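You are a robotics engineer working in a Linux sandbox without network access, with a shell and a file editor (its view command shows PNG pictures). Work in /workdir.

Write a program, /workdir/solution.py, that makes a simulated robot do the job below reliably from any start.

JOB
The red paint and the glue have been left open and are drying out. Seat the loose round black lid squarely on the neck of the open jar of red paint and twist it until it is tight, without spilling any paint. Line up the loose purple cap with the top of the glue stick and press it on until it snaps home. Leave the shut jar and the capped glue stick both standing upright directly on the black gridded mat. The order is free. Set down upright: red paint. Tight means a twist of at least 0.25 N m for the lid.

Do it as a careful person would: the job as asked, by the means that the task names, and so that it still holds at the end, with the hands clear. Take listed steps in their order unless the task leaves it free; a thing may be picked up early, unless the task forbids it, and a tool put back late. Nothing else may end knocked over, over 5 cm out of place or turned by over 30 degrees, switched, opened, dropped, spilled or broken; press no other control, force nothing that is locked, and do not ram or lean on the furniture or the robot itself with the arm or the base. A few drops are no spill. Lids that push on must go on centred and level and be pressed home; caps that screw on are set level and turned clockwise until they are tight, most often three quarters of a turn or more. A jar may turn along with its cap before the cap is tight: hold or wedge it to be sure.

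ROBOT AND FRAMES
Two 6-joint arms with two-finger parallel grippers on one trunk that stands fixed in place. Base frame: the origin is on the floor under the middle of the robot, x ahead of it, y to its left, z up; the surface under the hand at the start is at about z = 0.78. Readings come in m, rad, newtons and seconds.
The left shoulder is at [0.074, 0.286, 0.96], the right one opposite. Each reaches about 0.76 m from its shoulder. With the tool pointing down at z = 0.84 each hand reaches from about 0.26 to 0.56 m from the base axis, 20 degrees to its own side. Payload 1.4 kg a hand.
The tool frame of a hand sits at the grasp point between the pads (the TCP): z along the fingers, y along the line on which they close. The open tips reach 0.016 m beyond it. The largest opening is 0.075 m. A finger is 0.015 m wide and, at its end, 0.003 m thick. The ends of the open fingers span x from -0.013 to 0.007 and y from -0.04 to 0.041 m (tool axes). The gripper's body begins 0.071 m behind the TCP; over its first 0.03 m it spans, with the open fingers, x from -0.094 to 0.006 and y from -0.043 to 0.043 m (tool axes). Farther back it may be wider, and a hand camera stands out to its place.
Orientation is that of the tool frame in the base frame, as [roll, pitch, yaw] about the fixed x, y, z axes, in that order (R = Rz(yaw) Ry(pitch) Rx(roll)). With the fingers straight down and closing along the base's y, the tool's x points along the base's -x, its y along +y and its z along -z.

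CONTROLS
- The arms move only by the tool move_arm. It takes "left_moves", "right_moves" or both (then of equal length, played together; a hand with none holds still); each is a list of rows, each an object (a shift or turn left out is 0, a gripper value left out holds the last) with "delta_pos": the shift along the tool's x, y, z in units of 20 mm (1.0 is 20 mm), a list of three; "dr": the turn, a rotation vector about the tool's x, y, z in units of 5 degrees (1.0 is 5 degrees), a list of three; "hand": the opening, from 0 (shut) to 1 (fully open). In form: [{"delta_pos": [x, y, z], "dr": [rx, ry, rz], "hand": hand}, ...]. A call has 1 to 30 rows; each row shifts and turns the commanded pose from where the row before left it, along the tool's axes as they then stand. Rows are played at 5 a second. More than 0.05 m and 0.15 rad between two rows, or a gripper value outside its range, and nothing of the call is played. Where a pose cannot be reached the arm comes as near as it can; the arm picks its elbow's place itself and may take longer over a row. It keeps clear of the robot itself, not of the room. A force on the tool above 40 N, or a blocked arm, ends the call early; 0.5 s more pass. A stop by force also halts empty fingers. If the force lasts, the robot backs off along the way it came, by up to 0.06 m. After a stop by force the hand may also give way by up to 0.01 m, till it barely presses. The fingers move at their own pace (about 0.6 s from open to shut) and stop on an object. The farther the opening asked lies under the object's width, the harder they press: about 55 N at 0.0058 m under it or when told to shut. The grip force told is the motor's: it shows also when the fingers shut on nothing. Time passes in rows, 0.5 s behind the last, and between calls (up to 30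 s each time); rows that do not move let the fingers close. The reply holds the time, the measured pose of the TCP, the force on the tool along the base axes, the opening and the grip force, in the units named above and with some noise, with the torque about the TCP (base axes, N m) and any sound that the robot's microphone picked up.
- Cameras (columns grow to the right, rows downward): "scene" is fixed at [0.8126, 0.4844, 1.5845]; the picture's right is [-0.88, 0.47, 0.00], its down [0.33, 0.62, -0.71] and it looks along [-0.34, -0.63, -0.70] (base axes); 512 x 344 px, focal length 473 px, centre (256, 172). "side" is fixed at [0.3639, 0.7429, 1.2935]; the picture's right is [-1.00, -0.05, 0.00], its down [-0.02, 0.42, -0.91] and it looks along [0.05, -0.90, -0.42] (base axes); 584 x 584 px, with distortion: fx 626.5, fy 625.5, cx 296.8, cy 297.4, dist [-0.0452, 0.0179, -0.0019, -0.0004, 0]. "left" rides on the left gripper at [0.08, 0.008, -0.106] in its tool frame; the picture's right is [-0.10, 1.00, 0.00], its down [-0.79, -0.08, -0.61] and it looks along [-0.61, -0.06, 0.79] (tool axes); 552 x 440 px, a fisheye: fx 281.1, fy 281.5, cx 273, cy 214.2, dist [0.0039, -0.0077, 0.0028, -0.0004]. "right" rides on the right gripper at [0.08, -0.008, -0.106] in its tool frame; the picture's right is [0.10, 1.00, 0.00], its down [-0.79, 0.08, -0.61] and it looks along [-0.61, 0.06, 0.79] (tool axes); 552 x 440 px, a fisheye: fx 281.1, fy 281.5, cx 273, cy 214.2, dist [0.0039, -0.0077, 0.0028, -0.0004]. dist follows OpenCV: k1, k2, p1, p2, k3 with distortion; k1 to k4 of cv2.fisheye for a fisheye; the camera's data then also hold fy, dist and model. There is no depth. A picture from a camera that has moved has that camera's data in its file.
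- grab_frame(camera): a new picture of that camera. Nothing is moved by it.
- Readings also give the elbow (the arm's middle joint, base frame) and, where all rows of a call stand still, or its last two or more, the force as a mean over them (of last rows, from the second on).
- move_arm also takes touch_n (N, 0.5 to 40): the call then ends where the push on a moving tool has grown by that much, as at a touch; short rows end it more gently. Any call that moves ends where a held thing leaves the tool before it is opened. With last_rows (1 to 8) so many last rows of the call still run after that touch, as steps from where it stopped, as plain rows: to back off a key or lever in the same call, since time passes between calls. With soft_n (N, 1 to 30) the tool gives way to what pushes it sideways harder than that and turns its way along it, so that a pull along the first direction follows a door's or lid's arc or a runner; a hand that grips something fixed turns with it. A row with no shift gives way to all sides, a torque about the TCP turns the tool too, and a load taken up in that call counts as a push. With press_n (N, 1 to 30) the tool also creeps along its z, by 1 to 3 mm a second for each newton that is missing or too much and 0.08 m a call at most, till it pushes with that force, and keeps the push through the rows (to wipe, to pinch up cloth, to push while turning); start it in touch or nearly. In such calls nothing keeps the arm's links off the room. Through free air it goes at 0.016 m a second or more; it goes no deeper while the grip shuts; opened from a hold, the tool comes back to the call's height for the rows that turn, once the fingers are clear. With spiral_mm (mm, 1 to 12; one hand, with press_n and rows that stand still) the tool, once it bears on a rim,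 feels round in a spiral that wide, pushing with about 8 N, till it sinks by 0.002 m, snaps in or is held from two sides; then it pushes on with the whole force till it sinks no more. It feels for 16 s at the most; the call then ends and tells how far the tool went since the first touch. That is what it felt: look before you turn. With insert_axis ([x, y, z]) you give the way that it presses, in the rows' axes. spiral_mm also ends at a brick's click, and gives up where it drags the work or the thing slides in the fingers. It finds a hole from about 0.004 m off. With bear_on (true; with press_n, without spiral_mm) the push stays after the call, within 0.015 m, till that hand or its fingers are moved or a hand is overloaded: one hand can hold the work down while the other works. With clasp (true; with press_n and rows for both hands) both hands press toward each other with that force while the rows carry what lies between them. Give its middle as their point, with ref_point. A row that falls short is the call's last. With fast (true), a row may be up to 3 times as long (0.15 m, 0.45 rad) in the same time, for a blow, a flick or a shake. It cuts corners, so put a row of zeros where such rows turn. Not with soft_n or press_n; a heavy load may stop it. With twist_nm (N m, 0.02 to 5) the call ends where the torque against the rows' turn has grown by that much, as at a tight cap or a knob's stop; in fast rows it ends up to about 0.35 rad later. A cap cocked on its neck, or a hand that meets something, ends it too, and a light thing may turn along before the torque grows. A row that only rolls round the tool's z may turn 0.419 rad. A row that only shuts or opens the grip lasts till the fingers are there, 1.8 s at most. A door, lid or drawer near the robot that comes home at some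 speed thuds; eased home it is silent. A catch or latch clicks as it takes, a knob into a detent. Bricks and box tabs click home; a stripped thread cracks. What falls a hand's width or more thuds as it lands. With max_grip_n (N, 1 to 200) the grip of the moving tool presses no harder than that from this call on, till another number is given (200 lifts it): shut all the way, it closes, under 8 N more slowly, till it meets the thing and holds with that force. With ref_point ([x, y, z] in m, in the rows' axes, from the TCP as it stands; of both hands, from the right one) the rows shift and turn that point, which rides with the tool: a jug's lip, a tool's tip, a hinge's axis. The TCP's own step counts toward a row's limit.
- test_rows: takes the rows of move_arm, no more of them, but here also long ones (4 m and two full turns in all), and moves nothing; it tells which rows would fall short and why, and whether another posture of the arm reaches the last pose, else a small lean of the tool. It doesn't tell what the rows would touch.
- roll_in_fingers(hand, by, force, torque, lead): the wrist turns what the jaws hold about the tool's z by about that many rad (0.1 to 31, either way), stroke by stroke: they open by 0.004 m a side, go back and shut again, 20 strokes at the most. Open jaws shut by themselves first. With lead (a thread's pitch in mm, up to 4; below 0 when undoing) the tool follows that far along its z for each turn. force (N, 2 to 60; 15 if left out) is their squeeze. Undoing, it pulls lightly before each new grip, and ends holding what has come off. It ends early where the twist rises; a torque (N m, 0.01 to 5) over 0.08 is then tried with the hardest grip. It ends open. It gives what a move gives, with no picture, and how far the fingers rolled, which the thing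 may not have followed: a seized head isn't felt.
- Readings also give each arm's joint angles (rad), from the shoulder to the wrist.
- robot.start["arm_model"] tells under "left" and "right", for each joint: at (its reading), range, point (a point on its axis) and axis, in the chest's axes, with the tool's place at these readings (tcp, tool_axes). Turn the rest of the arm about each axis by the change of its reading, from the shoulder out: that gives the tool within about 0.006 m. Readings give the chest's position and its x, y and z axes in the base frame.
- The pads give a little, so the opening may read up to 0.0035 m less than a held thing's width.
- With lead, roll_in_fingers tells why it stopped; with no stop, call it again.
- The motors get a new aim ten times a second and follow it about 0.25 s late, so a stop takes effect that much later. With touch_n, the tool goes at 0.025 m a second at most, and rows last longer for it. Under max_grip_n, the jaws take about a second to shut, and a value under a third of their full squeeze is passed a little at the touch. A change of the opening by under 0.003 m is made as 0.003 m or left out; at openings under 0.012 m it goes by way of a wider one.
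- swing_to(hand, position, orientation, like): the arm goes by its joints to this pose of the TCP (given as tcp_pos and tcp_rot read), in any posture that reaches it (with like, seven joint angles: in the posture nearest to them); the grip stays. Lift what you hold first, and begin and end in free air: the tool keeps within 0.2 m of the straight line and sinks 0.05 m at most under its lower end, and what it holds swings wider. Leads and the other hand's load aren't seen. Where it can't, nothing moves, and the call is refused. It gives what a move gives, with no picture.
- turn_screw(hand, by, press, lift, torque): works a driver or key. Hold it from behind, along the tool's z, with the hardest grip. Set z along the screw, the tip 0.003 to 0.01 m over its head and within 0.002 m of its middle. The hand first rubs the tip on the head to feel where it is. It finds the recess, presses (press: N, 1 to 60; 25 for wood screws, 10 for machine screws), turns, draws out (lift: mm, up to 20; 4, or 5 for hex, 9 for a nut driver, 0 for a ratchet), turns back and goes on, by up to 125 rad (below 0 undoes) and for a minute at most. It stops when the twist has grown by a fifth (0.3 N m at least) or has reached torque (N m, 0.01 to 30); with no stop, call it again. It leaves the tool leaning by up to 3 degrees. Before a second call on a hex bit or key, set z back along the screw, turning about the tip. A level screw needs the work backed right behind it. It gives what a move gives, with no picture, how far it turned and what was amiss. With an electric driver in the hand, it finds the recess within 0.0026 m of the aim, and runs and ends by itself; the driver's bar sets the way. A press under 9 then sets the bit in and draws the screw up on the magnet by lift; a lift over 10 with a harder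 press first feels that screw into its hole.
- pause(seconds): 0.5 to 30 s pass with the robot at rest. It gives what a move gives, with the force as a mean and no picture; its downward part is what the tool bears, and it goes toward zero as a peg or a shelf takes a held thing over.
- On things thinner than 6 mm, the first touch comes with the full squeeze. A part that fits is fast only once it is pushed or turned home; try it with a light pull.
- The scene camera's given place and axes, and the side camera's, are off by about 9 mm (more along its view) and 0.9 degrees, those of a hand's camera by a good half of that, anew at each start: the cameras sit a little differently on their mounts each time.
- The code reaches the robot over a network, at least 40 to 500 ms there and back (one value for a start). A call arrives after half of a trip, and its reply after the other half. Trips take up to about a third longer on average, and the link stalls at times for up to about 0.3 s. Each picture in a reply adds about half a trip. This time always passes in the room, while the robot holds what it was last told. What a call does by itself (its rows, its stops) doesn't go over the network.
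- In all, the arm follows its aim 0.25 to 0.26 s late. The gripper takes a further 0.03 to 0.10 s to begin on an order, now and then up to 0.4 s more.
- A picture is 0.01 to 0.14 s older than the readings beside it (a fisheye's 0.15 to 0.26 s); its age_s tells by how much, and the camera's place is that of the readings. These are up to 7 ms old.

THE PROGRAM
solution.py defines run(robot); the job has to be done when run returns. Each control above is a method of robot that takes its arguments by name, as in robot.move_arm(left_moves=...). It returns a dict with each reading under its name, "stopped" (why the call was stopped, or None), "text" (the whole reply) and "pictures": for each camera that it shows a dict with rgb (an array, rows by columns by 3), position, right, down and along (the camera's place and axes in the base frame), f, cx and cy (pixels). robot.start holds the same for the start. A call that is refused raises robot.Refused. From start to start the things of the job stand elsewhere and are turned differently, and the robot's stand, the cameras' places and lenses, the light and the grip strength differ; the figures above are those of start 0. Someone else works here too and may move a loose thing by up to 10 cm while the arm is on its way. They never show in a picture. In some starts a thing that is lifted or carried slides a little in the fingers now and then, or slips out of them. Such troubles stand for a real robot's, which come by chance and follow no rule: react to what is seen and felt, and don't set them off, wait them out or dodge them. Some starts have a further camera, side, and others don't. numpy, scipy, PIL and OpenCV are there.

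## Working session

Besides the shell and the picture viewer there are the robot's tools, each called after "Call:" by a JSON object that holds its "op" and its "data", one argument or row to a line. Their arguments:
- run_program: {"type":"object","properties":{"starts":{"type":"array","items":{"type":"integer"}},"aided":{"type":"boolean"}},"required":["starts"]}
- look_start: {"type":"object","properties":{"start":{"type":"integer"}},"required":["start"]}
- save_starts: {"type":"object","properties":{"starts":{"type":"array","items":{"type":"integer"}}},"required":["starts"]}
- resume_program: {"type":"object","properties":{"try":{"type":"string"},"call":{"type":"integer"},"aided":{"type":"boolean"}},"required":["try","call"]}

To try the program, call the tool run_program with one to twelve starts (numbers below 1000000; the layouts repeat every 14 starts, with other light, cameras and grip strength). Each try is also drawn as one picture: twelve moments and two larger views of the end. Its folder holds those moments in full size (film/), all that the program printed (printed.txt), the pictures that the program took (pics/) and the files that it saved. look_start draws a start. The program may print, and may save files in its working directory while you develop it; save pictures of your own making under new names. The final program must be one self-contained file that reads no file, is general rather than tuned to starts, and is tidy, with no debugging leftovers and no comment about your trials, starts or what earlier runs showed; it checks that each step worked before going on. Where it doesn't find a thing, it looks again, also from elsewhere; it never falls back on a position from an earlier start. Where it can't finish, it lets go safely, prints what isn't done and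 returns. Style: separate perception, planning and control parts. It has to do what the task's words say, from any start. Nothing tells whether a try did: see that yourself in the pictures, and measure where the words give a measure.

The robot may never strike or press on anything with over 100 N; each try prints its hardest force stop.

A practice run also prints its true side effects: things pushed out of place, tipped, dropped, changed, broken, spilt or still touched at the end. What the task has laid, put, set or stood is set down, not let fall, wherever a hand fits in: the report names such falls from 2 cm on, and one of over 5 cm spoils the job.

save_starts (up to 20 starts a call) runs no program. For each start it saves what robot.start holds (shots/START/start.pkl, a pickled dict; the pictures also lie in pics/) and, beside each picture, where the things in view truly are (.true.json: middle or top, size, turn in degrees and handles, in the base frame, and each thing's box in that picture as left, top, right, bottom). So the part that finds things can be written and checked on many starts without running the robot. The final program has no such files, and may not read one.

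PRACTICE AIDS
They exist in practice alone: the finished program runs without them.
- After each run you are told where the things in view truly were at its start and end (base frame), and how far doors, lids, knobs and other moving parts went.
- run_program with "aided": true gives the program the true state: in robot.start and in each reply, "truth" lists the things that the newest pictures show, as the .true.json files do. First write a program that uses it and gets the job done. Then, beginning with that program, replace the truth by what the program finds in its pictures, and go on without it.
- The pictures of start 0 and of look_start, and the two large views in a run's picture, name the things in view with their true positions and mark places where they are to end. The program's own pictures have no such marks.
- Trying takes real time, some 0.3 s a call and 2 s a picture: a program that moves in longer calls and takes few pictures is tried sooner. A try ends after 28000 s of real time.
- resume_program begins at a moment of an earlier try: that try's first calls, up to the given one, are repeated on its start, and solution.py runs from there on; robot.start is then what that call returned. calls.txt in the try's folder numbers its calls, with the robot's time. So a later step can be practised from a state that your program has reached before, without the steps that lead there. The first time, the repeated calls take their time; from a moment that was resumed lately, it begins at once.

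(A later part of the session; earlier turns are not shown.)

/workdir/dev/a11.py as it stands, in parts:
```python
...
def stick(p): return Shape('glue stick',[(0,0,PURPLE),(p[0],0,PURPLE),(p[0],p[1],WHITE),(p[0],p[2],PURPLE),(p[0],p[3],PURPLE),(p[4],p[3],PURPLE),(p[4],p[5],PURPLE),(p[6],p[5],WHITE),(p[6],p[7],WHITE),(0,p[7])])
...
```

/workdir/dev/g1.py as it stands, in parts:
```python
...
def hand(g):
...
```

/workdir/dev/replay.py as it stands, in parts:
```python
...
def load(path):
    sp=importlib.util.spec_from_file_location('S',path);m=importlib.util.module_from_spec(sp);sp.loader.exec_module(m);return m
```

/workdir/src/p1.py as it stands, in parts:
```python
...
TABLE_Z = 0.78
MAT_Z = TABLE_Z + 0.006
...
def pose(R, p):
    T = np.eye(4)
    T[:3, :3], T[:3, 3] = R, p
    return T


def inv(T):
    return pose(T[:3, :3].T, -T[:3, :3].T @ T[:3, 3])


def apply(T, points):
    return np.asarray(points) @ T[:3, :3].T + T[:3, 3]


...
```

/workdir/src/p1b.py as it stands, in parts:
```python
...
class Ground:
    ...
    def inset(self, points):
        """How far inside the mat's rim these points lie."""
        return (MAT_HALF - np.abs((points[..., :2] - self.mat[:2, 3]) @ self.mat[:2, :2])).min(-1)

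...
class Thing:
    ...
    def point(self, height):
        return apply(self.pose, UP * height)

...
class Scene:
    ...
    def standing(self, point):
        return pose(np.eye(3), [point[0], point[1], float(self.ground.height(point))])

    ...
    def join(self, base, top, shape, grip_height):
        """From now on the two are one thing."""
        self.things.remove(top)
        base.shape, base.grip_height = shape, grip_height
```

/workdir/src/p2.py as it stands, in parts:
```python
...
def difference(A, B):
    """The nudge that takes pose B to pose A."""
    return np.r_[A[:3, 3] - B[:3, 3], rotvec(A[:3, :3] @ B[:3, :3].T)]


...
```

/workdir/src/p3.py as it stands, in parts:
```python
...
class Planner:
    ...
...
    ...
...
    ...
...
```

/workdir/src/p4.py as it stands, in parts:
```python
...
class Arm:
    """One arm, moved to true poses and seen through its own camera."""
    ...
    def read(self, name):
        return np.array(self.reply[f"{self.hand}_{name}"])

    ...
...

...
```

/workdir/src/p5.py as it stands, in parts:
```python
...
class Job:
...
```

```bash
                poses = [grasp_pose(point, radial + offset + turn, tilt) for turn in np.unique(np.linspace(-sweep, sweep, 5))]
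                poses += [stand_off(poses[-1]), raised(poses[-1], 0.025)]
                best = min(best, (0.5 * offset ** 2 + self.cost(arm, poses, gap, but), radial + offset))
        return best

    def transfer(self, thing, feet, base=None, sweep=0.0):
        """How best to take a thing to one of these places for its foot, perhaps on a base; None if there is no way."""
        best, gap = (np.inf, None), opening_for(thing)
        for tilt in np.radians(np.arange(8, 60, 6)):
            for arm in self.arms:
                if 2 * tilt ** 2 >= best[0]:
                    continue
                pick_cost, pick = self.azimuth(arm, thing.point(thing.grip_height), tilt, gap, [thing])
                for extra, foot in feet:
                    cost = 2 * tilt ** 2 + pick_cost + extra
                    if cost < best[0]:
                        put_cost, put = self.azimuth(arm, foot + UP * thing.grip_height, tilt, gap, [thing, base], sweep)
                        if cost + put_cost < best[0]:
                            best = (cost + put_cost, Transfer(arm, tilt, pick, foot, put))
        return best[1]

    def free_places(self, thing, on_mat, near, count=8):
        """The best few places to stand a thing, on the mat or on the table, each with its cost."""
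        ground = self.scene.ground
        places = ground.cells[::2, ::2].reshape(-1, 3)
        inset = (ground.inset(places) if on_mat else -ground.inset(places)) - thing.shape.radius
        room = ground.room(places) - thing.shape.radius
        for shape, T in self.scene.known([thing]):
            room = np.minimum(room, np.linalg.norm(places[:, :2] - T[:2, 3], axis=1) - shape.radius - thing.shape.radius - 0.02)
        reach = np.min([np.linalg.norm(places[:, :2] - arm.kinematics.points[0, :2], axis=1) for arm in self.arms], 0)
        cost = (5 * np.maximum(1 - room / 0.05, 0) ** 2 + 5 * np.linalg.norm(places[:, :2] - near[:2], axis=1)
                + 10 * np.maximum(reach - 0.5, 0))
        cost[(inset < 0.036) | (room < 0.005) | (places[:, 0] < 0.32)] = np.inf
        found = []
        while len(found) < count and np.isfinite(cost.min()):
            found.append((cost.min(), places[cost.argmin()]))
            cost[np.linalg.norm(places - found[-1][1], axis=1) < 0.035] = np.inf
        return found

    def two_hands(self, jar, foot):
        """The cost of the best way for one hand to hold the jar at this place while the other turns its lid, and that way."""
        best = (np.inf, None)
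        for holder, turner in (self.arms, self.arms[::-1]):
            for azimuth in holder.side * np.radians(np.arange(40, 101, 10)):
                hold = grasp_pose(foot + UP * HOLD_HEIGHT, azimuth, HOLD_TILT)
                turns = [grasp_pose(foot + UP * jar.grip_height, azimuth + a, TURN_TILT) for a in (-TURN_SWEEP, 0, TURN_SWEEP)]
                cost = (self.cost(holder, [hold, stand_off(hold)], WIDEST, [jar])
                        + self.cost(turner, turns + [stand_off(turns[0]), stand_off(turns[2])], opening_for(jar), [jar]))
                if cost < best[0]:
                    best = (cost, (holder, turner, azimuth))
        return best

    def path_cost(self, arm, path, gap, but=(), load=None):
        """How crowded the worst point of this joint path is, the other arm included."""
        other = next(a for a in self.arms if a is not arm)
        obstacle, worst = body_balls(other, other.q, other.gap), 0.0
        for q in path:
            T = arm.calibration.tool(q)
            balls = body_balls(arm, q, gap, T)
            if load is not None:
                balls = np.vstack([balls, thing_balls(load.shape, T @ arm.grasp)])
            worst = max(worst, self.crowding(balls, but) + 6 * shortfall(between(balls, obstacle), 0.03))
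        return worst

    def route(self, arm, goal, gap):
        """Joint waypoints to the goal for an empty hand, drawn up as far as the things in between need."""
        best = (np.inf, None)
        for first, last in ((0, 0), (0.3, 0), (0, 0.3), (0.3, 0.3), (0.6, 0.3), (0.3, 0.6), (0.6, 0.6), (1, 1)):
            lifted = [q + part * (RAISED - q) * [0, 1, 1, 1, 1, 1] for q, part in ((arm.q, first), (goal, last)) if part]
            corners = [arm.q] + lifted + [goal]
            path = np.concatenate([np.linspace(a, b, 2 + int(np.abs(b - a).max() / 0.04))[1:] for a, b in zip(corners, corners[1:])])
            cost = 0.2 * (first + last)
            if cost < best[0]:
                cost += self.path_cost(arm, path, gap)
                best = (cost, corners[1:]) if cost < best[0] else best
        return best[1]

    def carry_way(self, arm, goal):
        """Tool poses through which to bring the held thing to tool pose goal, level and as low as is clear."""
        start, best = arm.tool, (np.inf, None)
        top = max(start[2, 3], goal[2, 3])
        aside = np.cross(UP, unit(goal[:3, 3] - start[:3, 3]))
        for extra in (0, 0.02, 0.045, 0.08):
            ends = [raised(T, top + extra - T[2, 3]) for T in (start, goal)]
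            for detour in (0, 0.05, -0.05, 0.1, -0.1):
                cost = 25 * extra + 4 * abs(detour)
                if cost >= best[0]:
                    continue
                middle = [nudged(ends[0], difference(ends[1], ends[0]) / 2 + np.r_[aside * detour, 0, 0, 0])] if detour else []
                corners = [start, ends[0]] + middle + [ends[1], goal]
                path = [arm.calibration.joints(T) for a, b in zip(corners, corners[1:]) for T in line(a, b, 0.02)]
                if all(arm.kinematics.margin(q) > 0.03 for q in path):
                    cost += self.path_cost(arm, path, arm.gap, [arm.load], arm.load)
                    best = (cost, corners[1:]) if cost < best[0] else best
        return best[1]


Transfer = collections.namedtuple("Transfer", "arm tilt pick foot put")


def line(start, end, step):
    """Poses from start to end that set out and arrive gently, no more than step apart."""
    move = difference(end, start)
    count = 2 + int(1.5 * max(np.linalg.norm(move[:3]) / step, np.linalg.norm(move[3:]) / (5 * step)))
    return [nudged(start, move * part) for part in (1 - np.cos(np.linspace(0, np.pi, count + 1)[1:])) / 2]
E
cat > src/p4.py <<'E'


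# ---------------------------------------------------------------- control

class Setback(Exception):
    """A step did not go as planned."""


class Arm:
    """One arm, moved to true poses and seen through its own camera."""

    STIFFNESS = np.array([80.0, 80, 80, 10, 10, 10])    # N m per rad
    TRAIL = np.array([3, 8, 7, 5, 4, 4]) * 1e-3         # how far each joint stays behind its command, rad

    def __init__(self, robot, hand, mat):
        self.robot, self.hand, self.mat = robot, hand, mat
        self.side = 1 if hand == "left" else -1
        self.kinematics = Kinematics(robot.start, hand)
        self.take_in(robot.start)
        self.command = self.q.copy()
        self.load = self.grasp = None       # the thing held, and its pose in the tool frame
        picture = Picture(robot.start["pictures"][hand])
        self.given_mount = inv(self.reading) @ picture.T
        self.mounts = []
        self.calibration = Calibration(self.kinematics, self.given_mount)
        self.find_mount(picture)

    def take_in(self, reply):
        self.reply = reply
        self.reading = pose(Rotation.from_euler("xyz", self.read("tcp_rot")).as_matrix(), self.read("tcp_pos"))
        self.q = self.kinematics.joints(self.reading)
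        if self.q is None:
            self.q = self.read("joint angles")[JOINTS]
        self.gap = float(self.read("finger_gap"))

    def read(self, name):
        return np.array(self.reply[f"{self.hand}_{name}"])

    @property
    def tool(self):
        return self.calibration.tool(self.q)

    @property
    def load_pose(self):
        return self.tool @ self.grasp

    def find_mount(self, picture):
        mount = mount_from_fingertips(picture, self.given_mount, self.gap) if self.gap > 0.06 else None
        if mount is not None:
            self.mounts.append(mount)
            places = np.array([m[:3, 3] for m in self.mounts])
            self.calibration.mount = self.mounts[np.linalg.norm(places - np.median(places, 0), axis=1).argmin()]

    def look(self):
        reply = self.robot.grab_frame(camera=self.hand)
        picture = Picture(reply["pictures"][self.hand])
        self.find_mount(picture)
        hide_gripper(picture, self.calibration.mount, self.gap, 3 if self.mounts else 15)
        picture.locked = self.calibration.observe(picture, self.q, self.mat)
        return picture

    def play(self, commands, opening=None):
        """Send these joint commands, one a row."""
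        for first in range(0, len(commands), 30):
            rows, last = [], self.kinematics.tool(self.command)
            for command in commands[first:first + 30]:
                aim = self.kinematics.tool(command)
                step, last = inv(last) @ aim, aim
                rows.append({"delta_pos": (step[:3, 3] / 0.02).tolist(), "dr": (np.degrees(rotvec(step[:3, :3])) / 5).tolist()})
                if opening is not None:
                    rows[-1]["hand"] = opening / WIDEST
            try:
                self.take_in(self.robot.move_arm(**{self.hand + "_moves": rows}))
            except self.robot.Refused as refusal:
                raise Setback(f"the {self.hand} arm refused a move: {refusal}")
            self.command = command
            if self.reply["stopped"] or "out of reach" in self.reply["text"]:
                self.command = self.q.copy()
                raise Setback(f"the {self.hand} arm stopped: {self.reply['stopped'] or 'out of reach'}")

    def follow(self, path, opening=None, still=1):
        """Move through these joint readings, leading each joint by what it trails."""
        if any(self.kinematics.margin(q) < 0 for q in path):
            raise Setback(f"the {self.hand} arm cannot reach that far")
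        path = np.array([self.q] + list(path))
        lead = self.TRAIL * np.tanh((path[1:] - path[np.maximum(np.arange(len(path) - 1) - 2, 0)]) / 0.004)
        commands = list(path[1:] + lead)
        self.play(commands + commands[-1:] * still, opening)

    def travel(self, corners, opening=None):
        """Go through these joint waypoints, turning all joints evenly."""
        path = [self.q]
        for goal in corners:
            tools = [self.kinematics.tool(q) for q in np.linspace(path[-1], goal, 9)]
            moves = np.array([difference(a, b) for a, b in zip(tools[1:], tools)])
            length = 8 * max(np.linalg.norm(moves[:, :3], axis=1).max(), np.linalg.norm(moves[:, 3:], axis=1).max() / 4)
            parts = (1 - np.cos(np.linspace(0, np.pi, 3 + int(length / 0.019))[1:])) / 2
            path += list(path[-1] + (goal - path[-1]) * parts[:, None])
        self.follow(path[1:], opening, still=2)

    def glide(self, *corners, step=0.015, opening=None):
        """Go through these tool poses along straight lines."""
        poses = [T for a, b in zip((self.tool,) + corners, corners) for T in line(a, b, step)]
        self.follow([self.calibration.joints(T) for T in poses], opening)

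    def settle(self, T, tolerance):
        """Creep up on pose T until the readings are there, or something is in the way. Returns what is left, in m."""
        goal, first = self.calibration.joints(T), self.kinematics.tool(self.command)
        for _ in range(7):
            miss = difference(T, self.tool)
            there = np.hypot(miss[0], miss[1]) < tolerance and abs(miss[2]) < 2 * tolerance and np.linalg.norm(miss[3:]) < 0.012
            if goal is None or there or np.linalg.norm(difference(self.kinematics.tool(self.command), first)[:3]) > 0.015:
                break
            self.play([self.command + 0.6 * (goal - self.q)] * 3)
        return np.linalg.norm(difference(T, self.tool)[:3])

    def set_fingers(self, opening):
        self.play([self.command] * 3, opening)

    def twist_rates(self, q, point):
        """How a point on the tool moves and turns with each joint."""
        _, axes, points = self.kinematics.chain(q)
        correction = self.calibration.tool(q) @ inv(self.kinematics.tool(q))
        axes, points = axes @ correction[:3, :3].T, apply(correction, points)
        return np.vstack([np.cross(axes, point - points).T, axes.T])

    def loaded(self, q, point, force, torque=0.0):
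        """The command with which the soft joints, held at q, push the point down and twist it clockwise."""
        return q + self.twist_rates(q, point).T @ [0, 0, -force, 0, 0, -torque] / self.STIFFNESS

    def bear(self, force, rows=4):
        """Push the held thing straight down with this force."""
        goal = self.loaded(self.q, self.load_pose[:3, 3], force)
        self.play(list(np.linspace(self.command, goal, rows + 1)[1:]) + [goal] * 2)

    def twist_felt(self, centre):
        """The torque on the hand about the upright through centre."""
        return self.read("moment")[2] + cross(self.tool[:3, 3] - centre, self.read("ft_force"))[2]

    def carrying(self, foot, azimuth, tilt):
        """The tool pose that stands the held thing upright with its foot at this point."""
        R = tool_axes(azimuth, tilt)
        R = rot(cross(R @ self.grasp[:3, 2], UP)) @ R
        return pose(R, foot - R @ self.grasp[:3, 3])
E
cat > src/p5.py <<'E'


# ---------------------------------------------------------------- the job

CARRY_HEIGHT = 0.022
CAP_HOME, LID_START, LID_HOME = 0.062, 0.052, 0.049      # heights of their lower rims over the stick's and the jar's foot
RUN_DOWN_PUSH, RUN_DOWN_SWEEP, RUN_DOWN_TURN = 28.0, np.radians(38), np.radians(300)
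TWIST_AIM, TWIST_ENOUGH = 0.5, 0.38


class Job:
    """The steps of the job, each of which checks its outcome and raises Setback where that is wrong."""

    def __init__(self, robot, mat):
        self.robot, self.scene = robot, Scene(mat)
        self.arms = [Arm(robot, hand, mat) for hand in ("left", "right")]
        self.planner = Planner(self.scene, self.arms)
        self.tight = False

    # ---- moving about and looking

    def go(self, arm, goal, opening=WIDEST):
        """Bring an empty hand to these joint readings by a clear way."""
        way = None if arm.kinematics.margin(goal) < 0 else self.planner.route(arm, goal, max(opening, arm.gap))
        if way is None:
            raise Setback(f"the {arm.hand} hand has no clear way")
        arm.travel(way, opening)

    def park(self, arm):
        rest = RAISED + [-0.4 * arm.side, 0, 0, 0, 0, 0]
        if np.abs(arm.q - rest).max() > 0.1:
            self.go(arm, rest)

    def make_room_for(self, arm):
        self.park(next(other for other in self.arms if other is not arm))

    def look(self, arm):
        """Take a picture, and learn from it where the loose things are and how the held one sits. Returns those shown."""
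        picture = arm.look()
        if arm.load:
            arm.load.pose = arm.load_pose
        shown = self.scene.update(picture)
        if arm.load:
            T = confirm(picture, arm.load.shape, arm.load_pose, self.scene.known([arm.load]), (0.003, 0.003, 0.03))
            if T is not None:
                arm.load.pose, arm.grasp = T, inv(arm.tool) @ T
                shown.append(arm.load)
        return shown

    def view(self, arm, x, y, z, turn):
        """Look from above this point, with the hand turned by so much from straight out."""
        point = np.array([x, y, z])
        azimuth = np.arctan2(*(point - arm.kinematics.points[0])[1::-1]) + turn
        for tilt in np.radians(np.arange(0, 60, 4)):
            q = arm.calibration.joints(grasp_pose(point, azimuth, tilt))
            if arm.kinematics.margin(q) > 0.1 and q[2] > 0.8:
                self.make_room_for(arm)
                self.go(arm, q)
                return self.look(arm)

    def calibrate(self):
        """Show each hand's camera the mat's grid from several sides."""
        edge, middle = self.scene.mat[0, 3] - MAT_HALF[0], self.scene.mat[1, 3]
        for arm in self.arms:
            for ahead, aside, height, turn in ((0.05, 0.13, 0.125, 0), (0.02, 0.03, 0.115, 0.4), (-0.04, 0.15, 0.12, -0.3),
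                                               (-0.14, 0.1, 0.16, 0)):
                self.view(arm, edge + ahead, middle + arm.side * aside, TABLE_Z + height, arm.side * turn)

    def find(self, *things):
        """Look from one place after another until none of these things is lost."""
        for x, y, turn in ((0.33, 0.1, 0), (0.45, 0.12, 0.3), (0.3, 0.3, 0), (0.45, 0.3, -0.3), (0.26, 0.05, 0.5)):
            for arm in self.arms:
                if any(thing.lost for thing in things):
                    self.view(arm, x, arm.side * y, TABLE_Z + 0.17, arm.side * turn)
        for thing in things:
            if thing.lost:
                raise Setback(f"the {thing.name} is nowhere to be seen")

    # ---- taking and leaving things

    def reach(self, arm, thing, height, azimuth, tilt, opening):
        """Bring the open fingers round a standing thing, steering by the hand's camera."""
        def aim():
            return grasp_pose(thing.point(height), azimuth, tilt)

        planned = thing.point(height)
        self.go(arm, arm.calibration.joints(stand_off(aim())), opening)
        for leeway in (0.018, 0.008):
            if thing not in self.look(arm) or np.linalg.norm(thing.point(height) - planned) > leeway:
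                raise Setback(f"the {thing.name} is not where it was")
            planned = thing.point(height)
            if leeway > 0.01:
                arm.glide(raised(aim(), 0.003), step=0.008)
        if arm.settle(aim(), 0.001) > 0.004:
            raise Setback(f"the {arm.hand} hand does not get round the {thing.name}")

    def close_on(self, arm, thing, width):
        arm.set_fingers(0.0)
        if abs(arm.gap - width) > 0.004:
            raise Setback(f"the {arm.hand} fingers did not close on the {thing.name}")

    def take(self, arm, thing):
        self.close_on(arm, thing, thing.width)
        arm.load, arm.grasp, thing.held = thing, inv(arm.tool) @ thing.pose, True

    def release(self, arm):
        thing = arm.load
        thing.pose = arm.load_pose
        arm.set_fingers(opening_for(thing))
        arm.load, thing.held = None, False

    def withdraw(self, arm):
        arm.glide(stand_off(arm.tool), step=0.01)

    def pick(self, thing, plan):
        arm = plan.arm
        self.make_room_for(arm)
        self.reach(arm, thing, thing.grip_height, plan.pick, plan.tilt, opening_for(thing))
        self.take(arm, thing)
        arm.glide(raised(arm.tool, CARRY_HEIGHT), step=0.008)
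        self.look(arm)

    def bring(self, arm, foot, azimuth, tilt):
        way = self.planner.carry_way(arm, arm.carrying(foot, azimuth, tilt))
        if way is None:
            raise Setback(f"there is no clear way for the {arm.load.name}")
        arm.glide(*way)

    def set_down(self, arm, foot, azimuth, tilt):
        """Lower the held thing onto the ground at this point, let go and see that it stands."""
        thing = arm.load
        self.look(arm)
        arm.glide(arm.carrying(foot + UP * 0.005, azimuth, tilt), step=0.005)
        arm.glide(arm.carrying(foot - UP * 0.003, azimuth, tilt), step=0.002)
        if arm.load_pose[2, 3] > foot[2] + 0.002:
            arm.bear(3)
        self.release(arm)
        self.withdraw(arm)
        if thing not in self.look(arm):
            raise Setback(f"the {thing.name} does not stand where it was set")

    def move(self, thing, places):
        plan = self.planner.transfer(thing, places)
        if plan is None:
            raise Setback(f"no hand can move the {thing.name}")
        self.pick(thing, plan)
        self.bring(plan.arm, plan.foot + UP * (TABLE_Z + CARRY_HEIGHT - plan.foot[2]), plan.put, plan.tilt)
        self.set_down(plan.arm, plan.foot, plan.put, plan.tilt)

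    def on_mat(self, thing):
        return not thing.lost and self.scene.ground.inset(thing.point(0)) > thing.shape.radius + 0.026

    def put_on_mat(self, thing):
        self.find(thing)
        self.move(thing, self.planner.free_places(thing, True, thing.point(0)))

    # ---- putting one thing on another

    def mate(self, top, base, seat, sweep=0.0):
        """Pick up the top and lower it, centred and level, over the base's upper end. Returns the plan it went by."""
        self.find(base, top)
        plan = self.planner.transfer(top, [(0, base.point(seat))], base, sweep)
        if plan is None:
            raise Setback(f"no hand can bring the {top.name} to the {base.name}")
        arm, rim = plan.arm, base.shape.height
        self.pick(top, plan)

        def over(height):
            return arm.carrying(base.point(rim) + UP * (height - rim), plan.put + sweep, plan.tilt)

        self.bring(arm, base.point(rim + 0.016), plan.put + sweep, plan.tilt)
        for height in (0.007, 0.004, 0.004, 0.004, 0.004, 0.004):
            planned = base.point(rim)
            shown = self.look(arm)
            if base not in shown or np.linalg.norm(base.point(rim) - planned) > 0.015:
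                raise Setback(f"the {base.name} is not where it was")
            arm.glide(over(rim + height), step=0.005)
            arm.settle(over(rim + height), 0.0004)
            if height < 0.005 and np.linalg.norm(base.point(rim) - planned) < 0.003:
                arm.glide(over(rim - 0.009), step=0.002)
                self.look(arm)
                if arm.load_pose[2, 3] < base.point(rim)[2] - 0.0035:
                    return plan
                arm.glide(raised(arm.tool, 0.008), step=0.003)
        raise Setback(f"the {top.name} does not go onto the {base.name}")

    def cap_glue(self):
        stick, cap = self.scene.stick, self.scene.cap
        arm = self.mate(cap, stick, CAP_HOME).arm
        for force in (8, 13, 18, 24, 31):
            arm.bear(force)
            if "snap" in arm.reply["text"]:
                arm.bear(force + 3)
                break
        arm.bear(0)
        self.release(arm)
        self.withdraw(arm)
        self.scene.join(stick, cap, CAPPED_STICK, 0.048)
        if stick not in self.look(arm):
            raise Setback("the cap is not home")

    def seat_lid(self):
        """Set the lid on the neck and run it down, pushing so that the table holds the jar."""
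        jar, lid = self.scene.jar, self.scene.lid
        plan = self.mate(lid, jar, LID_START, RUN_DOWN_SWEEP)
        arm = plan.arm
        strokes = int(np.ceil(RUN_DOWN_TURN / (2 * RUN_DOWN_SWEEP)))
        for stroke in range(1, strokes + 1):
            arm.bear(RUN_DOWN_PUSH)
            start, centre = arm.tool, arm.load_pose[:3, 3]
            path = [arm.calibration.joints(turned(start, centre, -a)) for a in np.linspace(0, 2 * RUN_DOWN_SWEEP, 17)[1:]]
            arm.play([arm.loaded(q, centre, RUN_DOWN_PUSH, 0.15) for q in path])
            arm.bear(0)
            self.look(arm)
            self.release(arm)
            lid.pose = pose(np.eye(3), jar.point(np.interp(stroke, [0, strokes - 1], [LID_START, LID_HOME])))
            if stroke < strokes:
                again = grasp_pose(lid.point(lid.grip_height), plan.put + RUN_DOWN_SWEEP, plan.tilt)
                arm.glide(*[turned(again, lid.point(0), -a) for a in (RUN_DOWN_SWEEP, 0)], step=0.02)
                arm.settle(again, 0.001)
                self.take(arm, lid)
        self.withdraw(arm)
        self.scene.join(jar, lid, SHUT_JAR, 0.0575)
        if jar not in self.look(arm):
            raise Setback("the lid does not sit on the jar")

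    def tighten(self):
        """One hand holds the jar's body while the other twists the lid until both feel it tight."""
        jar = self.scene.jar
        self.find(jar)
        cost, plan = self.planner.two_hands(jar, jar.point(0))
        if cost > 3:
            places = [(extra + self.planner.two_hands(jar, foot)[0], foot)
                      for extra, foot in self.planner.free_places(jar, False, np.array([0.36, 0.0]), 14)]
            if min(c for c, _ in places) < cost - 0.5:
                self.move(jar, places)
                cost, plan = self.planner.two_hands(jar, jar.point(0))
        if plan is None:
            raise Setback("there is no room for both hands at the jar")
        holder, turner, azimuth = plan
        self.make_room_for(holder)
        self.reach(holder, jar, HOLD_HEIGHT, azimuth, HOLD_TILT, WIDEST)
        self.close_on(holder, jar, 2 * JAR.radius)
        self.reach(turner, jar, jar.grip_height, azimuth + TURN_SWEEP, TURN_TILT, opening_for(jar))
        for _ in range(14):
            self.close_on(turner, jar, jar.width)
            self.tight = self.twist(holder, turner, jar.point(jar.grip_height)) >= TWIST_ENOUGH
            turner.play([(turner.command + turner.q) / 2, turner.q, turner.q])
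            turner.set_fingers(opening_for(jar))
            if self.tight:
                break
            self.look(turner)
            again = grasp_pose(jar.point(jar.grip_height), azimuth + TURN_SWEEP, TURN_TILT)
            turner.glide(again)
            turner.settle(again, 0.001)
        self.withdraw(turner)
        self.park(turner)
        holder.set_fingers(WIDEST)
        self.withdraw(holder)
        self.look(holder)
        if not self.tight:
            raise Setback("the lid does not get tight")

    def twist(self, holder, turner, centre):
        """One clockwise stroke of the turning hand. Returns the highest twist that the two hands felt."""
        start, offset, peak = turner.tool, turner.command - turner.q, 0.0
        for angle in np.linspace(0, 2 * TURN_SWEEP, 13)[1:]:
            q = turner.calibration.joints(turned(start, centre, -angle))
            if q is None:
                break
            turner.play([q + offset] * 2)
            holder.take_in(turner.reply)
            peak = max(peak, (turner.twist_felt(centre) - holder.twist_felt(centre)) / 2)
            if peak >= TWIST_AIM:
                break
        return peak

    def run(self):
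        scene = self.scene
        self.calibrate()
        self.cap_glue()
        self.put_on_mat(scene.stick)
        self.seat_lid()
        self.tighten()
        self.put_on_mat(scene.jar)
        for arm in self.arms:
            self.park(arm)


def run(robot):
    mat = find_mat([Picture(data) for data in robot.start["pictures"].values()])
    Job(robot, mat).run()
E
sed -i 's/^import numpy as np, cv2$/import collections\nimport functools\n\nimport cv2\nimport numpy as np/; s/^from scipy.ndimage import map_coordinates$/from scipy.spatial import cKDTree\nfrom scipy.spatial.distance import cdist/' src/p1.py
cat dev/t_find.py | head -30
```

```text
import sys,time,json,glob;sys.path.insert(0,'/workdir/dev')
from replay import *
S=load('/workdir/solution.py');np.set_printoptions(precision=0,suppress=True,linewidth=220)
places=np.stack(np.meshgrid(np.arange(.22,.62,.004),np.arange(-.42,.42,.004),[.78]),-1).reshape(-1,3)
for s in eval(sys.argv[1]):
    st=pickle.load(open(f'/workdir/shots/{s}/start.pkl','rb'));th={}
    for f in glob.glob(f'/workdir/shots/{s}/pics/*.true.json'):
        for t in json.load(open(f))['things']: th[t['name']]=t
    P={c:S.Picture(p) for c,p in st['pictures'].items()};R=type('R',(),{'start':st})
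    for h in('left','right'):
        a=S.Arm(R,h,None);S.hide_gripper(P[h],a.calibration.mount,a.gap,3 if a.mounts else 15)
    t=time.time();mat=S.find_mat(list(P.values()));print(s,'mat',(mat[:2,3]-S.getmat(th)[:2,3])*1e3,'%.0f'%np.degrees(S.rotvec(mat[:3,:3])[2]),'%.1fs'%(time.time()-t),end=' ')
    for c,p in P.items():
        o=[];others=[]
        for sh,n in((S.JAR,'brick red paint jar'),(S.STICK,'glue stick'),(S.CAP,'glue stick cap'),(S.LID,'lid')):
            F=S.search(p,sh,places,others)
            if F and F[0][0]>.45: others.append((sh,S.stand(F[0][1])))
            e=[np.linalg.norm(f[1][:2]-th[n]['centre'][:2])*1e3 for f in F]
            o.append('-' if not F else ('%.0f/%.0f'%(F[0][0]*100,e[0])+('!' if e[0]>45 else '')+('(%.0f)'%(F[1][0]*100) if len(F)>1 and F[1][0]>.4 else '')))
        print('|',c[:2],*o,end=' ')
    print()
```

```bash
cd /workdir; df -h . | tail -1; cat > src/dev_rec.py <<'E'


import pickle,io,sys,time,traceback
RESUME=None
class Rec:
    def __init__(s,robot):
        s.robot=robot;s.start=robot.start;s.Refused=robot.Refused;s.log=[];s.old=[]
        if RESUME:
            s.start,s.old=pickle.load(open('/workdir/runs/%s/log.pkl'%RESUME[0],'rb'));s.old=s.old[:RESUME[1]]
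            s.out=sys.stdout;sys.stdout=io.StringIO()
    def __getattr__(s,n):
        def f(**k):
            if len(s.log)<len(s.old):
                e=s.old[len(s.log)];s.log.append(e)
                if len(s.log)==len(s.old) or e[0]!=n: sys.stdout=s.out
                assert e[0]==n,('diverged',len(s.log),n,e[0])
                return e[2]
            r=getattr(s.robot,n)(**k);s.log.append((n,k,r))
            x=[l for l in r['text'].split('\n') if l and not l.startswith(('t:','left','right','chest'))]
            if n!='grab_frame' and (x or r.get('stopped')): print('   !!',len(s.log),n,r.get('stopped'),x)
            return r
        return f
def mm(d): return np.round(np.asarray(d)*np.r_[[1e3]*3,[57.3]*3][:len(d)],1)
_R=[None];_C=[]
_TN={'paint jar':'brick red paint jar','glue stick':'glue stick','lid':'lid','cap':'glue stick cap'}
_H={'paint jar':.029,'glue stick':.0398,'lid':.0062,'cap':.0128}
def _short(v):
    if isinstance(v,Thing): return v.name
    if isinstance(v,Arm): return v.hand
    if isinstance(v,float): return '%.3f'%v
    if isinstance(v,np.ndarray): return str(np.round(v[:3,3] if v.ndim==2 else v,3))
    if isinstance(v,(tuple,list)): return '('+' '.join(_short(x) for x in v[:6])+')'
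    return str(v)
def _wrap(cls,name,after=False):
    f=getattr(cls,name)
    def g(s,*a,**k):
        if not after: print('>',len(_R[0].log),name,*map(_short,a))
        t=time.process_time();r=f(s,*a,**k)
        if after: print('  =',len(_R[0].log),name,_short(r),'%.1fs'%(time.process_time()-t))
        return r
    setattr(cls,name,g)
for _n in 'calibrate find reach take release move mate cap_glue seat_lid tighten set_down bring recover'.split():
    if hasattr(Job,_n): _wrap(Job,_n)
_wrap(Planner,'transfer',True);_wrap(Job,'twist',True)
_fp,_ag=fit_pose,agreement
def confirm(picture,shape,guess,others,*a,_c=confirm):
    global fit_pose,agreement
    v=[]
    def fit_pose(*a,**k): r=_fp(*a,**k);v.extend(r[1:3]);return r
    def agreement(*a,**k): r=_ag(*a,**k);v.extend(r);return r
    T=_c(picture,shape,guess,others,*a);fit_pose,agreement=_fp,_ag
    _C.append((shape,T is not None,v[-4:],guess,T));return T
def _look(s,arm,_f=Job.look):
    del _C[:];t0=time.process_time();shown=_f(s,arm);R=_R[0]
    th={t['name']:t for t in R.log[-1][2].get('truth',[])};m=[t for t in R.start.get('truth',[]) if t['name']=='glass craft mat']
    rp=arm.calibration.report;o=[]
    for t in s.scene.things:
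        c=[c for c in _C if c[0] is t.shape]
        if not c and not t.lost: continue
        x=t.name.split()[-1]+('*' if t.held else '')+('?' if t.lost else '')
        for k in c[:2]: x+=' %s%d/%.0f/%.0f/%.0f'%('+' if k[1] else '-',k[2][0],k[2][1]*100,k[2][2]*100,k[2][3]*100)
        if t in shown and m and _TN[t.name] in th:
            tr=th[_TN[t.name]];e=apply(inv(s.scene.mat),t.point(_H[t.name]))-(np.array(tr['centre'])-np.r_[m[0].get('centre',m[0].get('top'))[:2],MAT_Z])
            x+=' e%s t%.0f/%s'%(mm(e),np.degrees(np.arccos(t.pose[2,2])),tr.get('tilt'))
        o.append(x)
    print('  look',len(R.log),arm.hand[0],'lock %.1f/%d/%.2f/%d'%rp[:4],'%.1fs |'%(time.process_time()-t0),' | '.join(o))
    return shown
Job.look=_look
def _bear(s,force,*a,_f=Arm.bear):
    _f(s,force,*a);print('  bear',len(_R[0].log),force,'z %.1f'%((s.load_pose[2,3]-TABLE_Z)*1e3),s.read('ft_force'),s.read('moment'))
Arm.bear=_bear
def _settle(s,T,tol,_f=Arm.settle):
    n=len(_R[0].log);b=mm(difference(T,s.tool));r=_f(s,T,tol);print('  settle',len(_R[0].log)-n,b[:3],'->',mm(difference(T,s.tool)));return r
Arm.settle=_settle
def run(robot,_f=run):
    np.set_printoptions(precision=2,suppress=True,linewidth=200)
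    R=_R[0]=Rec(robot)
    try: _f(R)
    except Exception: print(traceback.format_exc()[-1500:])
    finally:
        if not hasattr(robot,'all'): pickle.dump((R.start,R.log),open('log.pkl','wb'))
        print('END',len(R.log))
E
cat > mk.sh <<'E'
#!/bin/sh
cd /workdir/src; cat p1.py p1b.py p2.py p3.py p4.py p5.py $@ > ../solution.py; cd ..; python3 -c "import solution"
E
./mk.sh dev_rec.py; cat > dev/t_plan.py <<'E'
import sys,time,json,glob;sys.path.insert(0,'/workdir/dev')
from replay import *
S=load('/workdir/solution.py');np.set_printoptions(precision=2,suppress=True,linewidth=220)
S._R[0]=type('R',(),{'log':[]})
def setup(s):
    st=pickle.load(open(f'/workdir/shots/{s}/start.pkl','rb'));th={}
    for f in glob.glob(f'/workdir/shots/{s}/pics/*.true.json'):
        for t in json.load(open(f))['things']: th[t['name']]=t
    m=th['glass craft mat'];mat=S.pose(np.eye(3),np.r_[m.get('centre',m.get('top'))[:2],S.MAT_Z])
    J=S.Job(type('R',(),{'start':st}),mat);sc=J.scene;g=sc.ground
    for t in sc.things: t.pose=sc.standing(np.array(th[S._TN[t.name]]['centre']));t.lost=False
    c=np.zeros(g.bare.shape,np.uint8);rel=g.cells-mat[:3,3]
    c[(rel[...,0]>-.04)&(g.inset(g.cells)>0)]=1
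    for f in np.linspace(-1,1,20): c[np.linalg.norm(rel[...,:2]-[-.11+f*.045,-.098+f*.055],axis=-1)<.012]=1
    g.free=S.cv2.distanceTransform(1-c,2,5)*g.CELL
    return J
if __name__=='__main__':
  for s in eval(sys.argv[1]):
    J=setup(s);sc=J.scene;P=J.planner;print('start',s,sc.mat[:2,3],[t.pose[:2,3] for t in sc.things])
    P.transfer(sc.cap,[(0,sc.stick.point(.062))],sc.stick);sc.join(sc.stick,sc.cap,S.CAPPED_STICK,.048)
    p=P.transfer(sc.stick,P.free_places(sc.stick,True,sc.stick.point(0)));sc.stick.pose=sc.standing(p.foot)
    P.transfer(sc.lid,[(0,sc.jar.point(.052))],sc.jar,S.RUN_DOWN_SWEEP);sc.join(sc.jar,sc.lid,S.SHUT_JAR,.0575)
    t=time.time();r=P.two_hands(sc.jar,sc.jar.point(0));print('  two',S._short(r),'%.1f'%(time.time()-t))
    P.transfer(sc.jar,P.free_places(sc.jar,True,sc.jar.point(0)))
E
python3 dev/t_plan.py "range(14)"
```

```text
/dev/vda        252G  2.0G   80G   3% /
start 0 [ 0.69 -0.1 ] [array([ 0.37, -0.09]), array([ 0.35, -0.17]), array([0.43, 0.1 ]), array([ 0.43, -0.25])]
  = 0 transfer (right 0.140 0.135 [ 0.35 -0.17  0.84] 0.411) 0.0s
  = 0 transfer (right 0.454 0.411 [ 0.58 -0.3   0.79] 0.000) 0.1s
  = 0 transfer (left 0.349 -0.495 [ 0.37 -0.09  0.83] -0.893) 0.0s
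  two (0.000 (right left -1.047)) 0.0
  = 0 transfer (right 0.559 0.593 [ 0.58 -0.07  0.79] 0.417) 0.1s
start 1 [ 0.65 -0.05] [array([ 0.4 , -0.01]), array([ 0.43, -0.15]), array([0.38, 0.15]), array([ 0.38, -0.2 ])]
  = 0 transfer (right 0.349 0.826 [ 0.43 -0.15  0.84] 0.391) 0.0s
  = 0 transfer (right 0.244 0.391 [ 0.54 -0.25  0.79] 0.104) 0.0s
  = 0 transfer (left 0.244 -0.438 [ 0.4  -0.01  0.83] -0.728) 0.0s
  two (0.054 (left right 1.047)) 0.0
  = 0 transfer (left 0.349 -0.728 [0.53 0.12 0.79] -0.366) 0.0s
start 2 [ 0.69 -0.05] [array([0.35, 0.05]), array([ 0.42, -0.16]), array([0.43, 0.15]), array([ 0.43, -0.2 ])]
  = 0 transfer (right 0.140 -1.045 [ 0.42 -0.16  0.84] 0.368) 0.1s
  = 0 transfer (right 0.454 0.368 [ 0.58 -0.25  0.79] 0.096) 0.0s
  = 0 transfer (left 0.140 -0.385 [0.35 0.05 0.83] -0.712) 0.0s
  two (0.000 (left right 0.873)) 0.0
  = 0 transfer (left 0.559 -0.712 [0.58 0.14 0.79] -0.298) 0.1s
start 3 [ 0.65 -0.05] [array([ 0.34, -0.04]), array([ 0.38, -0.13]), array([0.38, 0.15]), array([ 0.38, -0.2 ])]
  = 0 transfer (right 0.140 -0.482 [ 0.38 -0.13  0.84] 0.505) 0.0s
  = 0 transfer (right 0.244 0.505 [ 0.54 -0.25  0.79] 0.104) 0.0s
  = 0 transfer (left 0.140 -0.438 [ 0.34 -0.04  0.83] -0.889) 0.0s
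  two (0.000 (right left -0.873)) 0.0
  = 0 transfer (left 0.349 -0.889 [0.53 0.12 0.79] -0.366) 0.1s
start 4 [ 0.69 -0.05] [array([ 0.47, -0.02]), array([0.38, 0.  ]), array([0.43, 0.15]), array([ 0.43, -0.2 ])]
  = 0 transfer (right 0.140 0.264 [0.38 0.   0.84] 0.753) 0.0s
  = 0 transfer (left 0.454 -0.747 [0.57 0.14 0.79] -0.304) 0.1s
  = 0 transfer (left 0.454 -0.385 [ 0.47 -0.02  0.83] -0.661) 0.0s
  two (0.054 (right left -1.222)) 0.0
  = 0 transfer (left 0.663 -0.661 [0.58 0.03 0.79] -0.479) 0.1s
start 5 [ 0.69 -0.1 ] [array([0.43, 0.02]), array([ 0.36, -0.16]), array([0.43, 0.1 ]), array([ 0.43, -0.25])]
  = 0 transfer (right 0.140 0.135 [ 0.36 -0.16  0.84] 0.437) 0.0s
  = 0 transfer (right 0.454 0.437 [ 0.59 -0.3   0.79] 0.000) 0.1s
  = 0 transfer (left 0.349 -1.542 [0.43 0.02 0.83] -0.648) 0.1s
  two (0.000 (left right 1.222)) 0.0
  = 0 transfer (left 0.559 -0.648 [0.58 0.09 0.79] -0.384) 0.1s
start 6 [0.74 0.  ] [array([0.41, 0.12]), array([0.45, 0.01]), array([0.48, 0.2 ]), array([ 0.48, -0.15])]
  = 0 transfer (right 0.349 0.343 [0.45 0.01 0.84] 0.672) 0.0s
  = 0 transfer (left 0.559 -0.637 [0.62 0.17 0.79] -0.228) 0.1s
  = 0 transfer (left 0.140 -0.234 [0.41 0.12 0.83] -0.477) 0.0s
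  two (0.000 (left right 1.047)) 0.0
  = 0 transfer (left 0.768 -0.477 [0.63 0.06 0.79] -0.399) 0.1s
start 7 [ 0.65 -0.1 ] [array([ 0.33, -0.08]), array([ 0.41, -0.11]), array([0.38, 0.1 ]), array([ 0.38, -0.25])]
  = 0 transfer (right 0.140 0.155 [ 0.41 -0.11  0.84] 0.493) 0.0s
  = 0 transfer (right 0.349 0.231 [ 0.52 -0.1   0.79] 0.410) 0.1s
  = 0 transfer (left 0.244 -0.558 [ 0.33 -0.08  0.83] -0.956) 0.0s
  two (0.000 (right left -1.047)) 0.0
  = 0 transfer (left 0.349 -0.956 [0.53 0.09 0.79] -0.420) 0.1s
start 8 [ 0.69 -0.05] [array([0.36, 0.06]), array([ 0.35, -0.13]), array([0.43, 0.15]), array([ 0.43, -0.2 ])]
  = 0 transfer (right 0.140 0.264 [ 0.35 -0.13  0.84] 0.524) 0.0s
  = 0 transfer (right 0.454 0.524 [ 0.58 -0.25  0.79] 0.096) 0.1s
  = 0 transfer (left 0.140 -0.385 [0.36 0.06 0.83] -0.690) 0.0s
  two (0.000 (left right 0.873)) 0.0
  = 0 transfer (left 0.454 -0.690 [0.58 0.14 0.79] -0.299) 0.1s
start 9 [ 0.69 -0.05] [array([0.45, 0.08]), array([ 0.47, -0.19]), array([0.43, 0.15]), array([ 0.43, -0.2 ])]
  = 0 transfer (right 0.663 0.264 [ 0.47 -0.19  0.84] 0.269) 0.1s
  = 0 transfer (right 0.454 0.269 [ 0.59 -0.25  0.79] 0.094) 0.0s
  = 0 transfer (left 0.349 -1.171 [0.45 0.08 0.83] -0.518) 0.1s
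  two (0.054 (left right 1.222)) 0.0
  = 0 transfer (left 0.559 -0.518 [0.58 0.14 0.79] -0.299) 0.1s
start 10 [0.69 0.  ] [array([ 0.44, -0.02]), array([ 0.48, -0.13]), array([0.43, 0.2 ]), array([ 0.43, -0.15])]
  = 0 transfer (right 0.559 0.385 [ 0.48 -0.13  0.84] 0.385) 0.1s
  = 0 transfer (right 0.454 0.385 [ 0.59 -0.2   0.79] 0.186) 0.0s
  = 0 transfer (left 0.349 -0.264 [ 0.44 -0.02  0.83] -0.695) 0.0s
  two (0.012 (right left -1.396)) 0.0
  = 0 transfer (left 0.454 -0.695 [0.58 0.19 0.79] -0.209) 0.1s
start 11 [ 0.69 -0.05] [array([ 0.41, -0.04]), array([ 0.43, -0.14]), array([0.43, 0.15]), array([ 0.43, -0.2 ])]
  = 0 transfer (right 0.140 -1.045 [ 0.43 -0.14  0.84] 0.408) 0.1s
  = 0 transfer (right 0.454 0.408 [ 0.59 -0.25  0.79] 0.094) 0.1s
  = 0 transfer (left 0.349 -0.385 [ 0.41 -0.04  0.83] -0.767) 0.0s
  two (0.000 (left right 1.047)) 0.0
  = 0 transfer (left 0.559 -0.767 [0.58 0.12 0.79] -0.333) 0.1s
start 12 [0.69 0.  ] [array([0.33, 0.14]), array([0.41, 0.01]), array([0.43, 0.2 ]), array([ 0.43, -0.15])]
  = 0 transfer (right 0.244 0.385 [0.41 0.01 0.84] 0.724) 0.0s
  = 0 transfer (left 0.454 -0.678 [0.57 0.14 0.79] -0.304) 0.1s
  = 0 transfer (left 0.140 -0.264 [0.33 0.14 0.83] -0.550) 0.0s
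  two (0.000 (left right 0.873)) 0.0
  = 0 transfer (left 0.663 -0.550 [0.58 0.03 0.79] -0.479) 0.1s
start 13 [ 0.69 -0.05] [array([ 0.41, -0.02]), array([ 0.42, -0.14]), array([0.43, 0.15]), array([ 0.43, -0.2 ])]
  = 0 transfer (right 0.140 -0.784 [ 0.42 -0.14  0.84] 0.426) 0.1s
  = 0 transfer (right 0.454 0.426 [ 0.59 -0.25  0.79] 0.094) 0.0s
  = 0 transfer (left 0.244 -0.385 [ 0.41 -0.02  0.83] -0.733) 0.0s
  two (0.000 (left right 1.047)) 0.0
  = 0 transfer (left 0.559 -0.733 [0.58 0.12 0.79] -0.333) 0.1s
```

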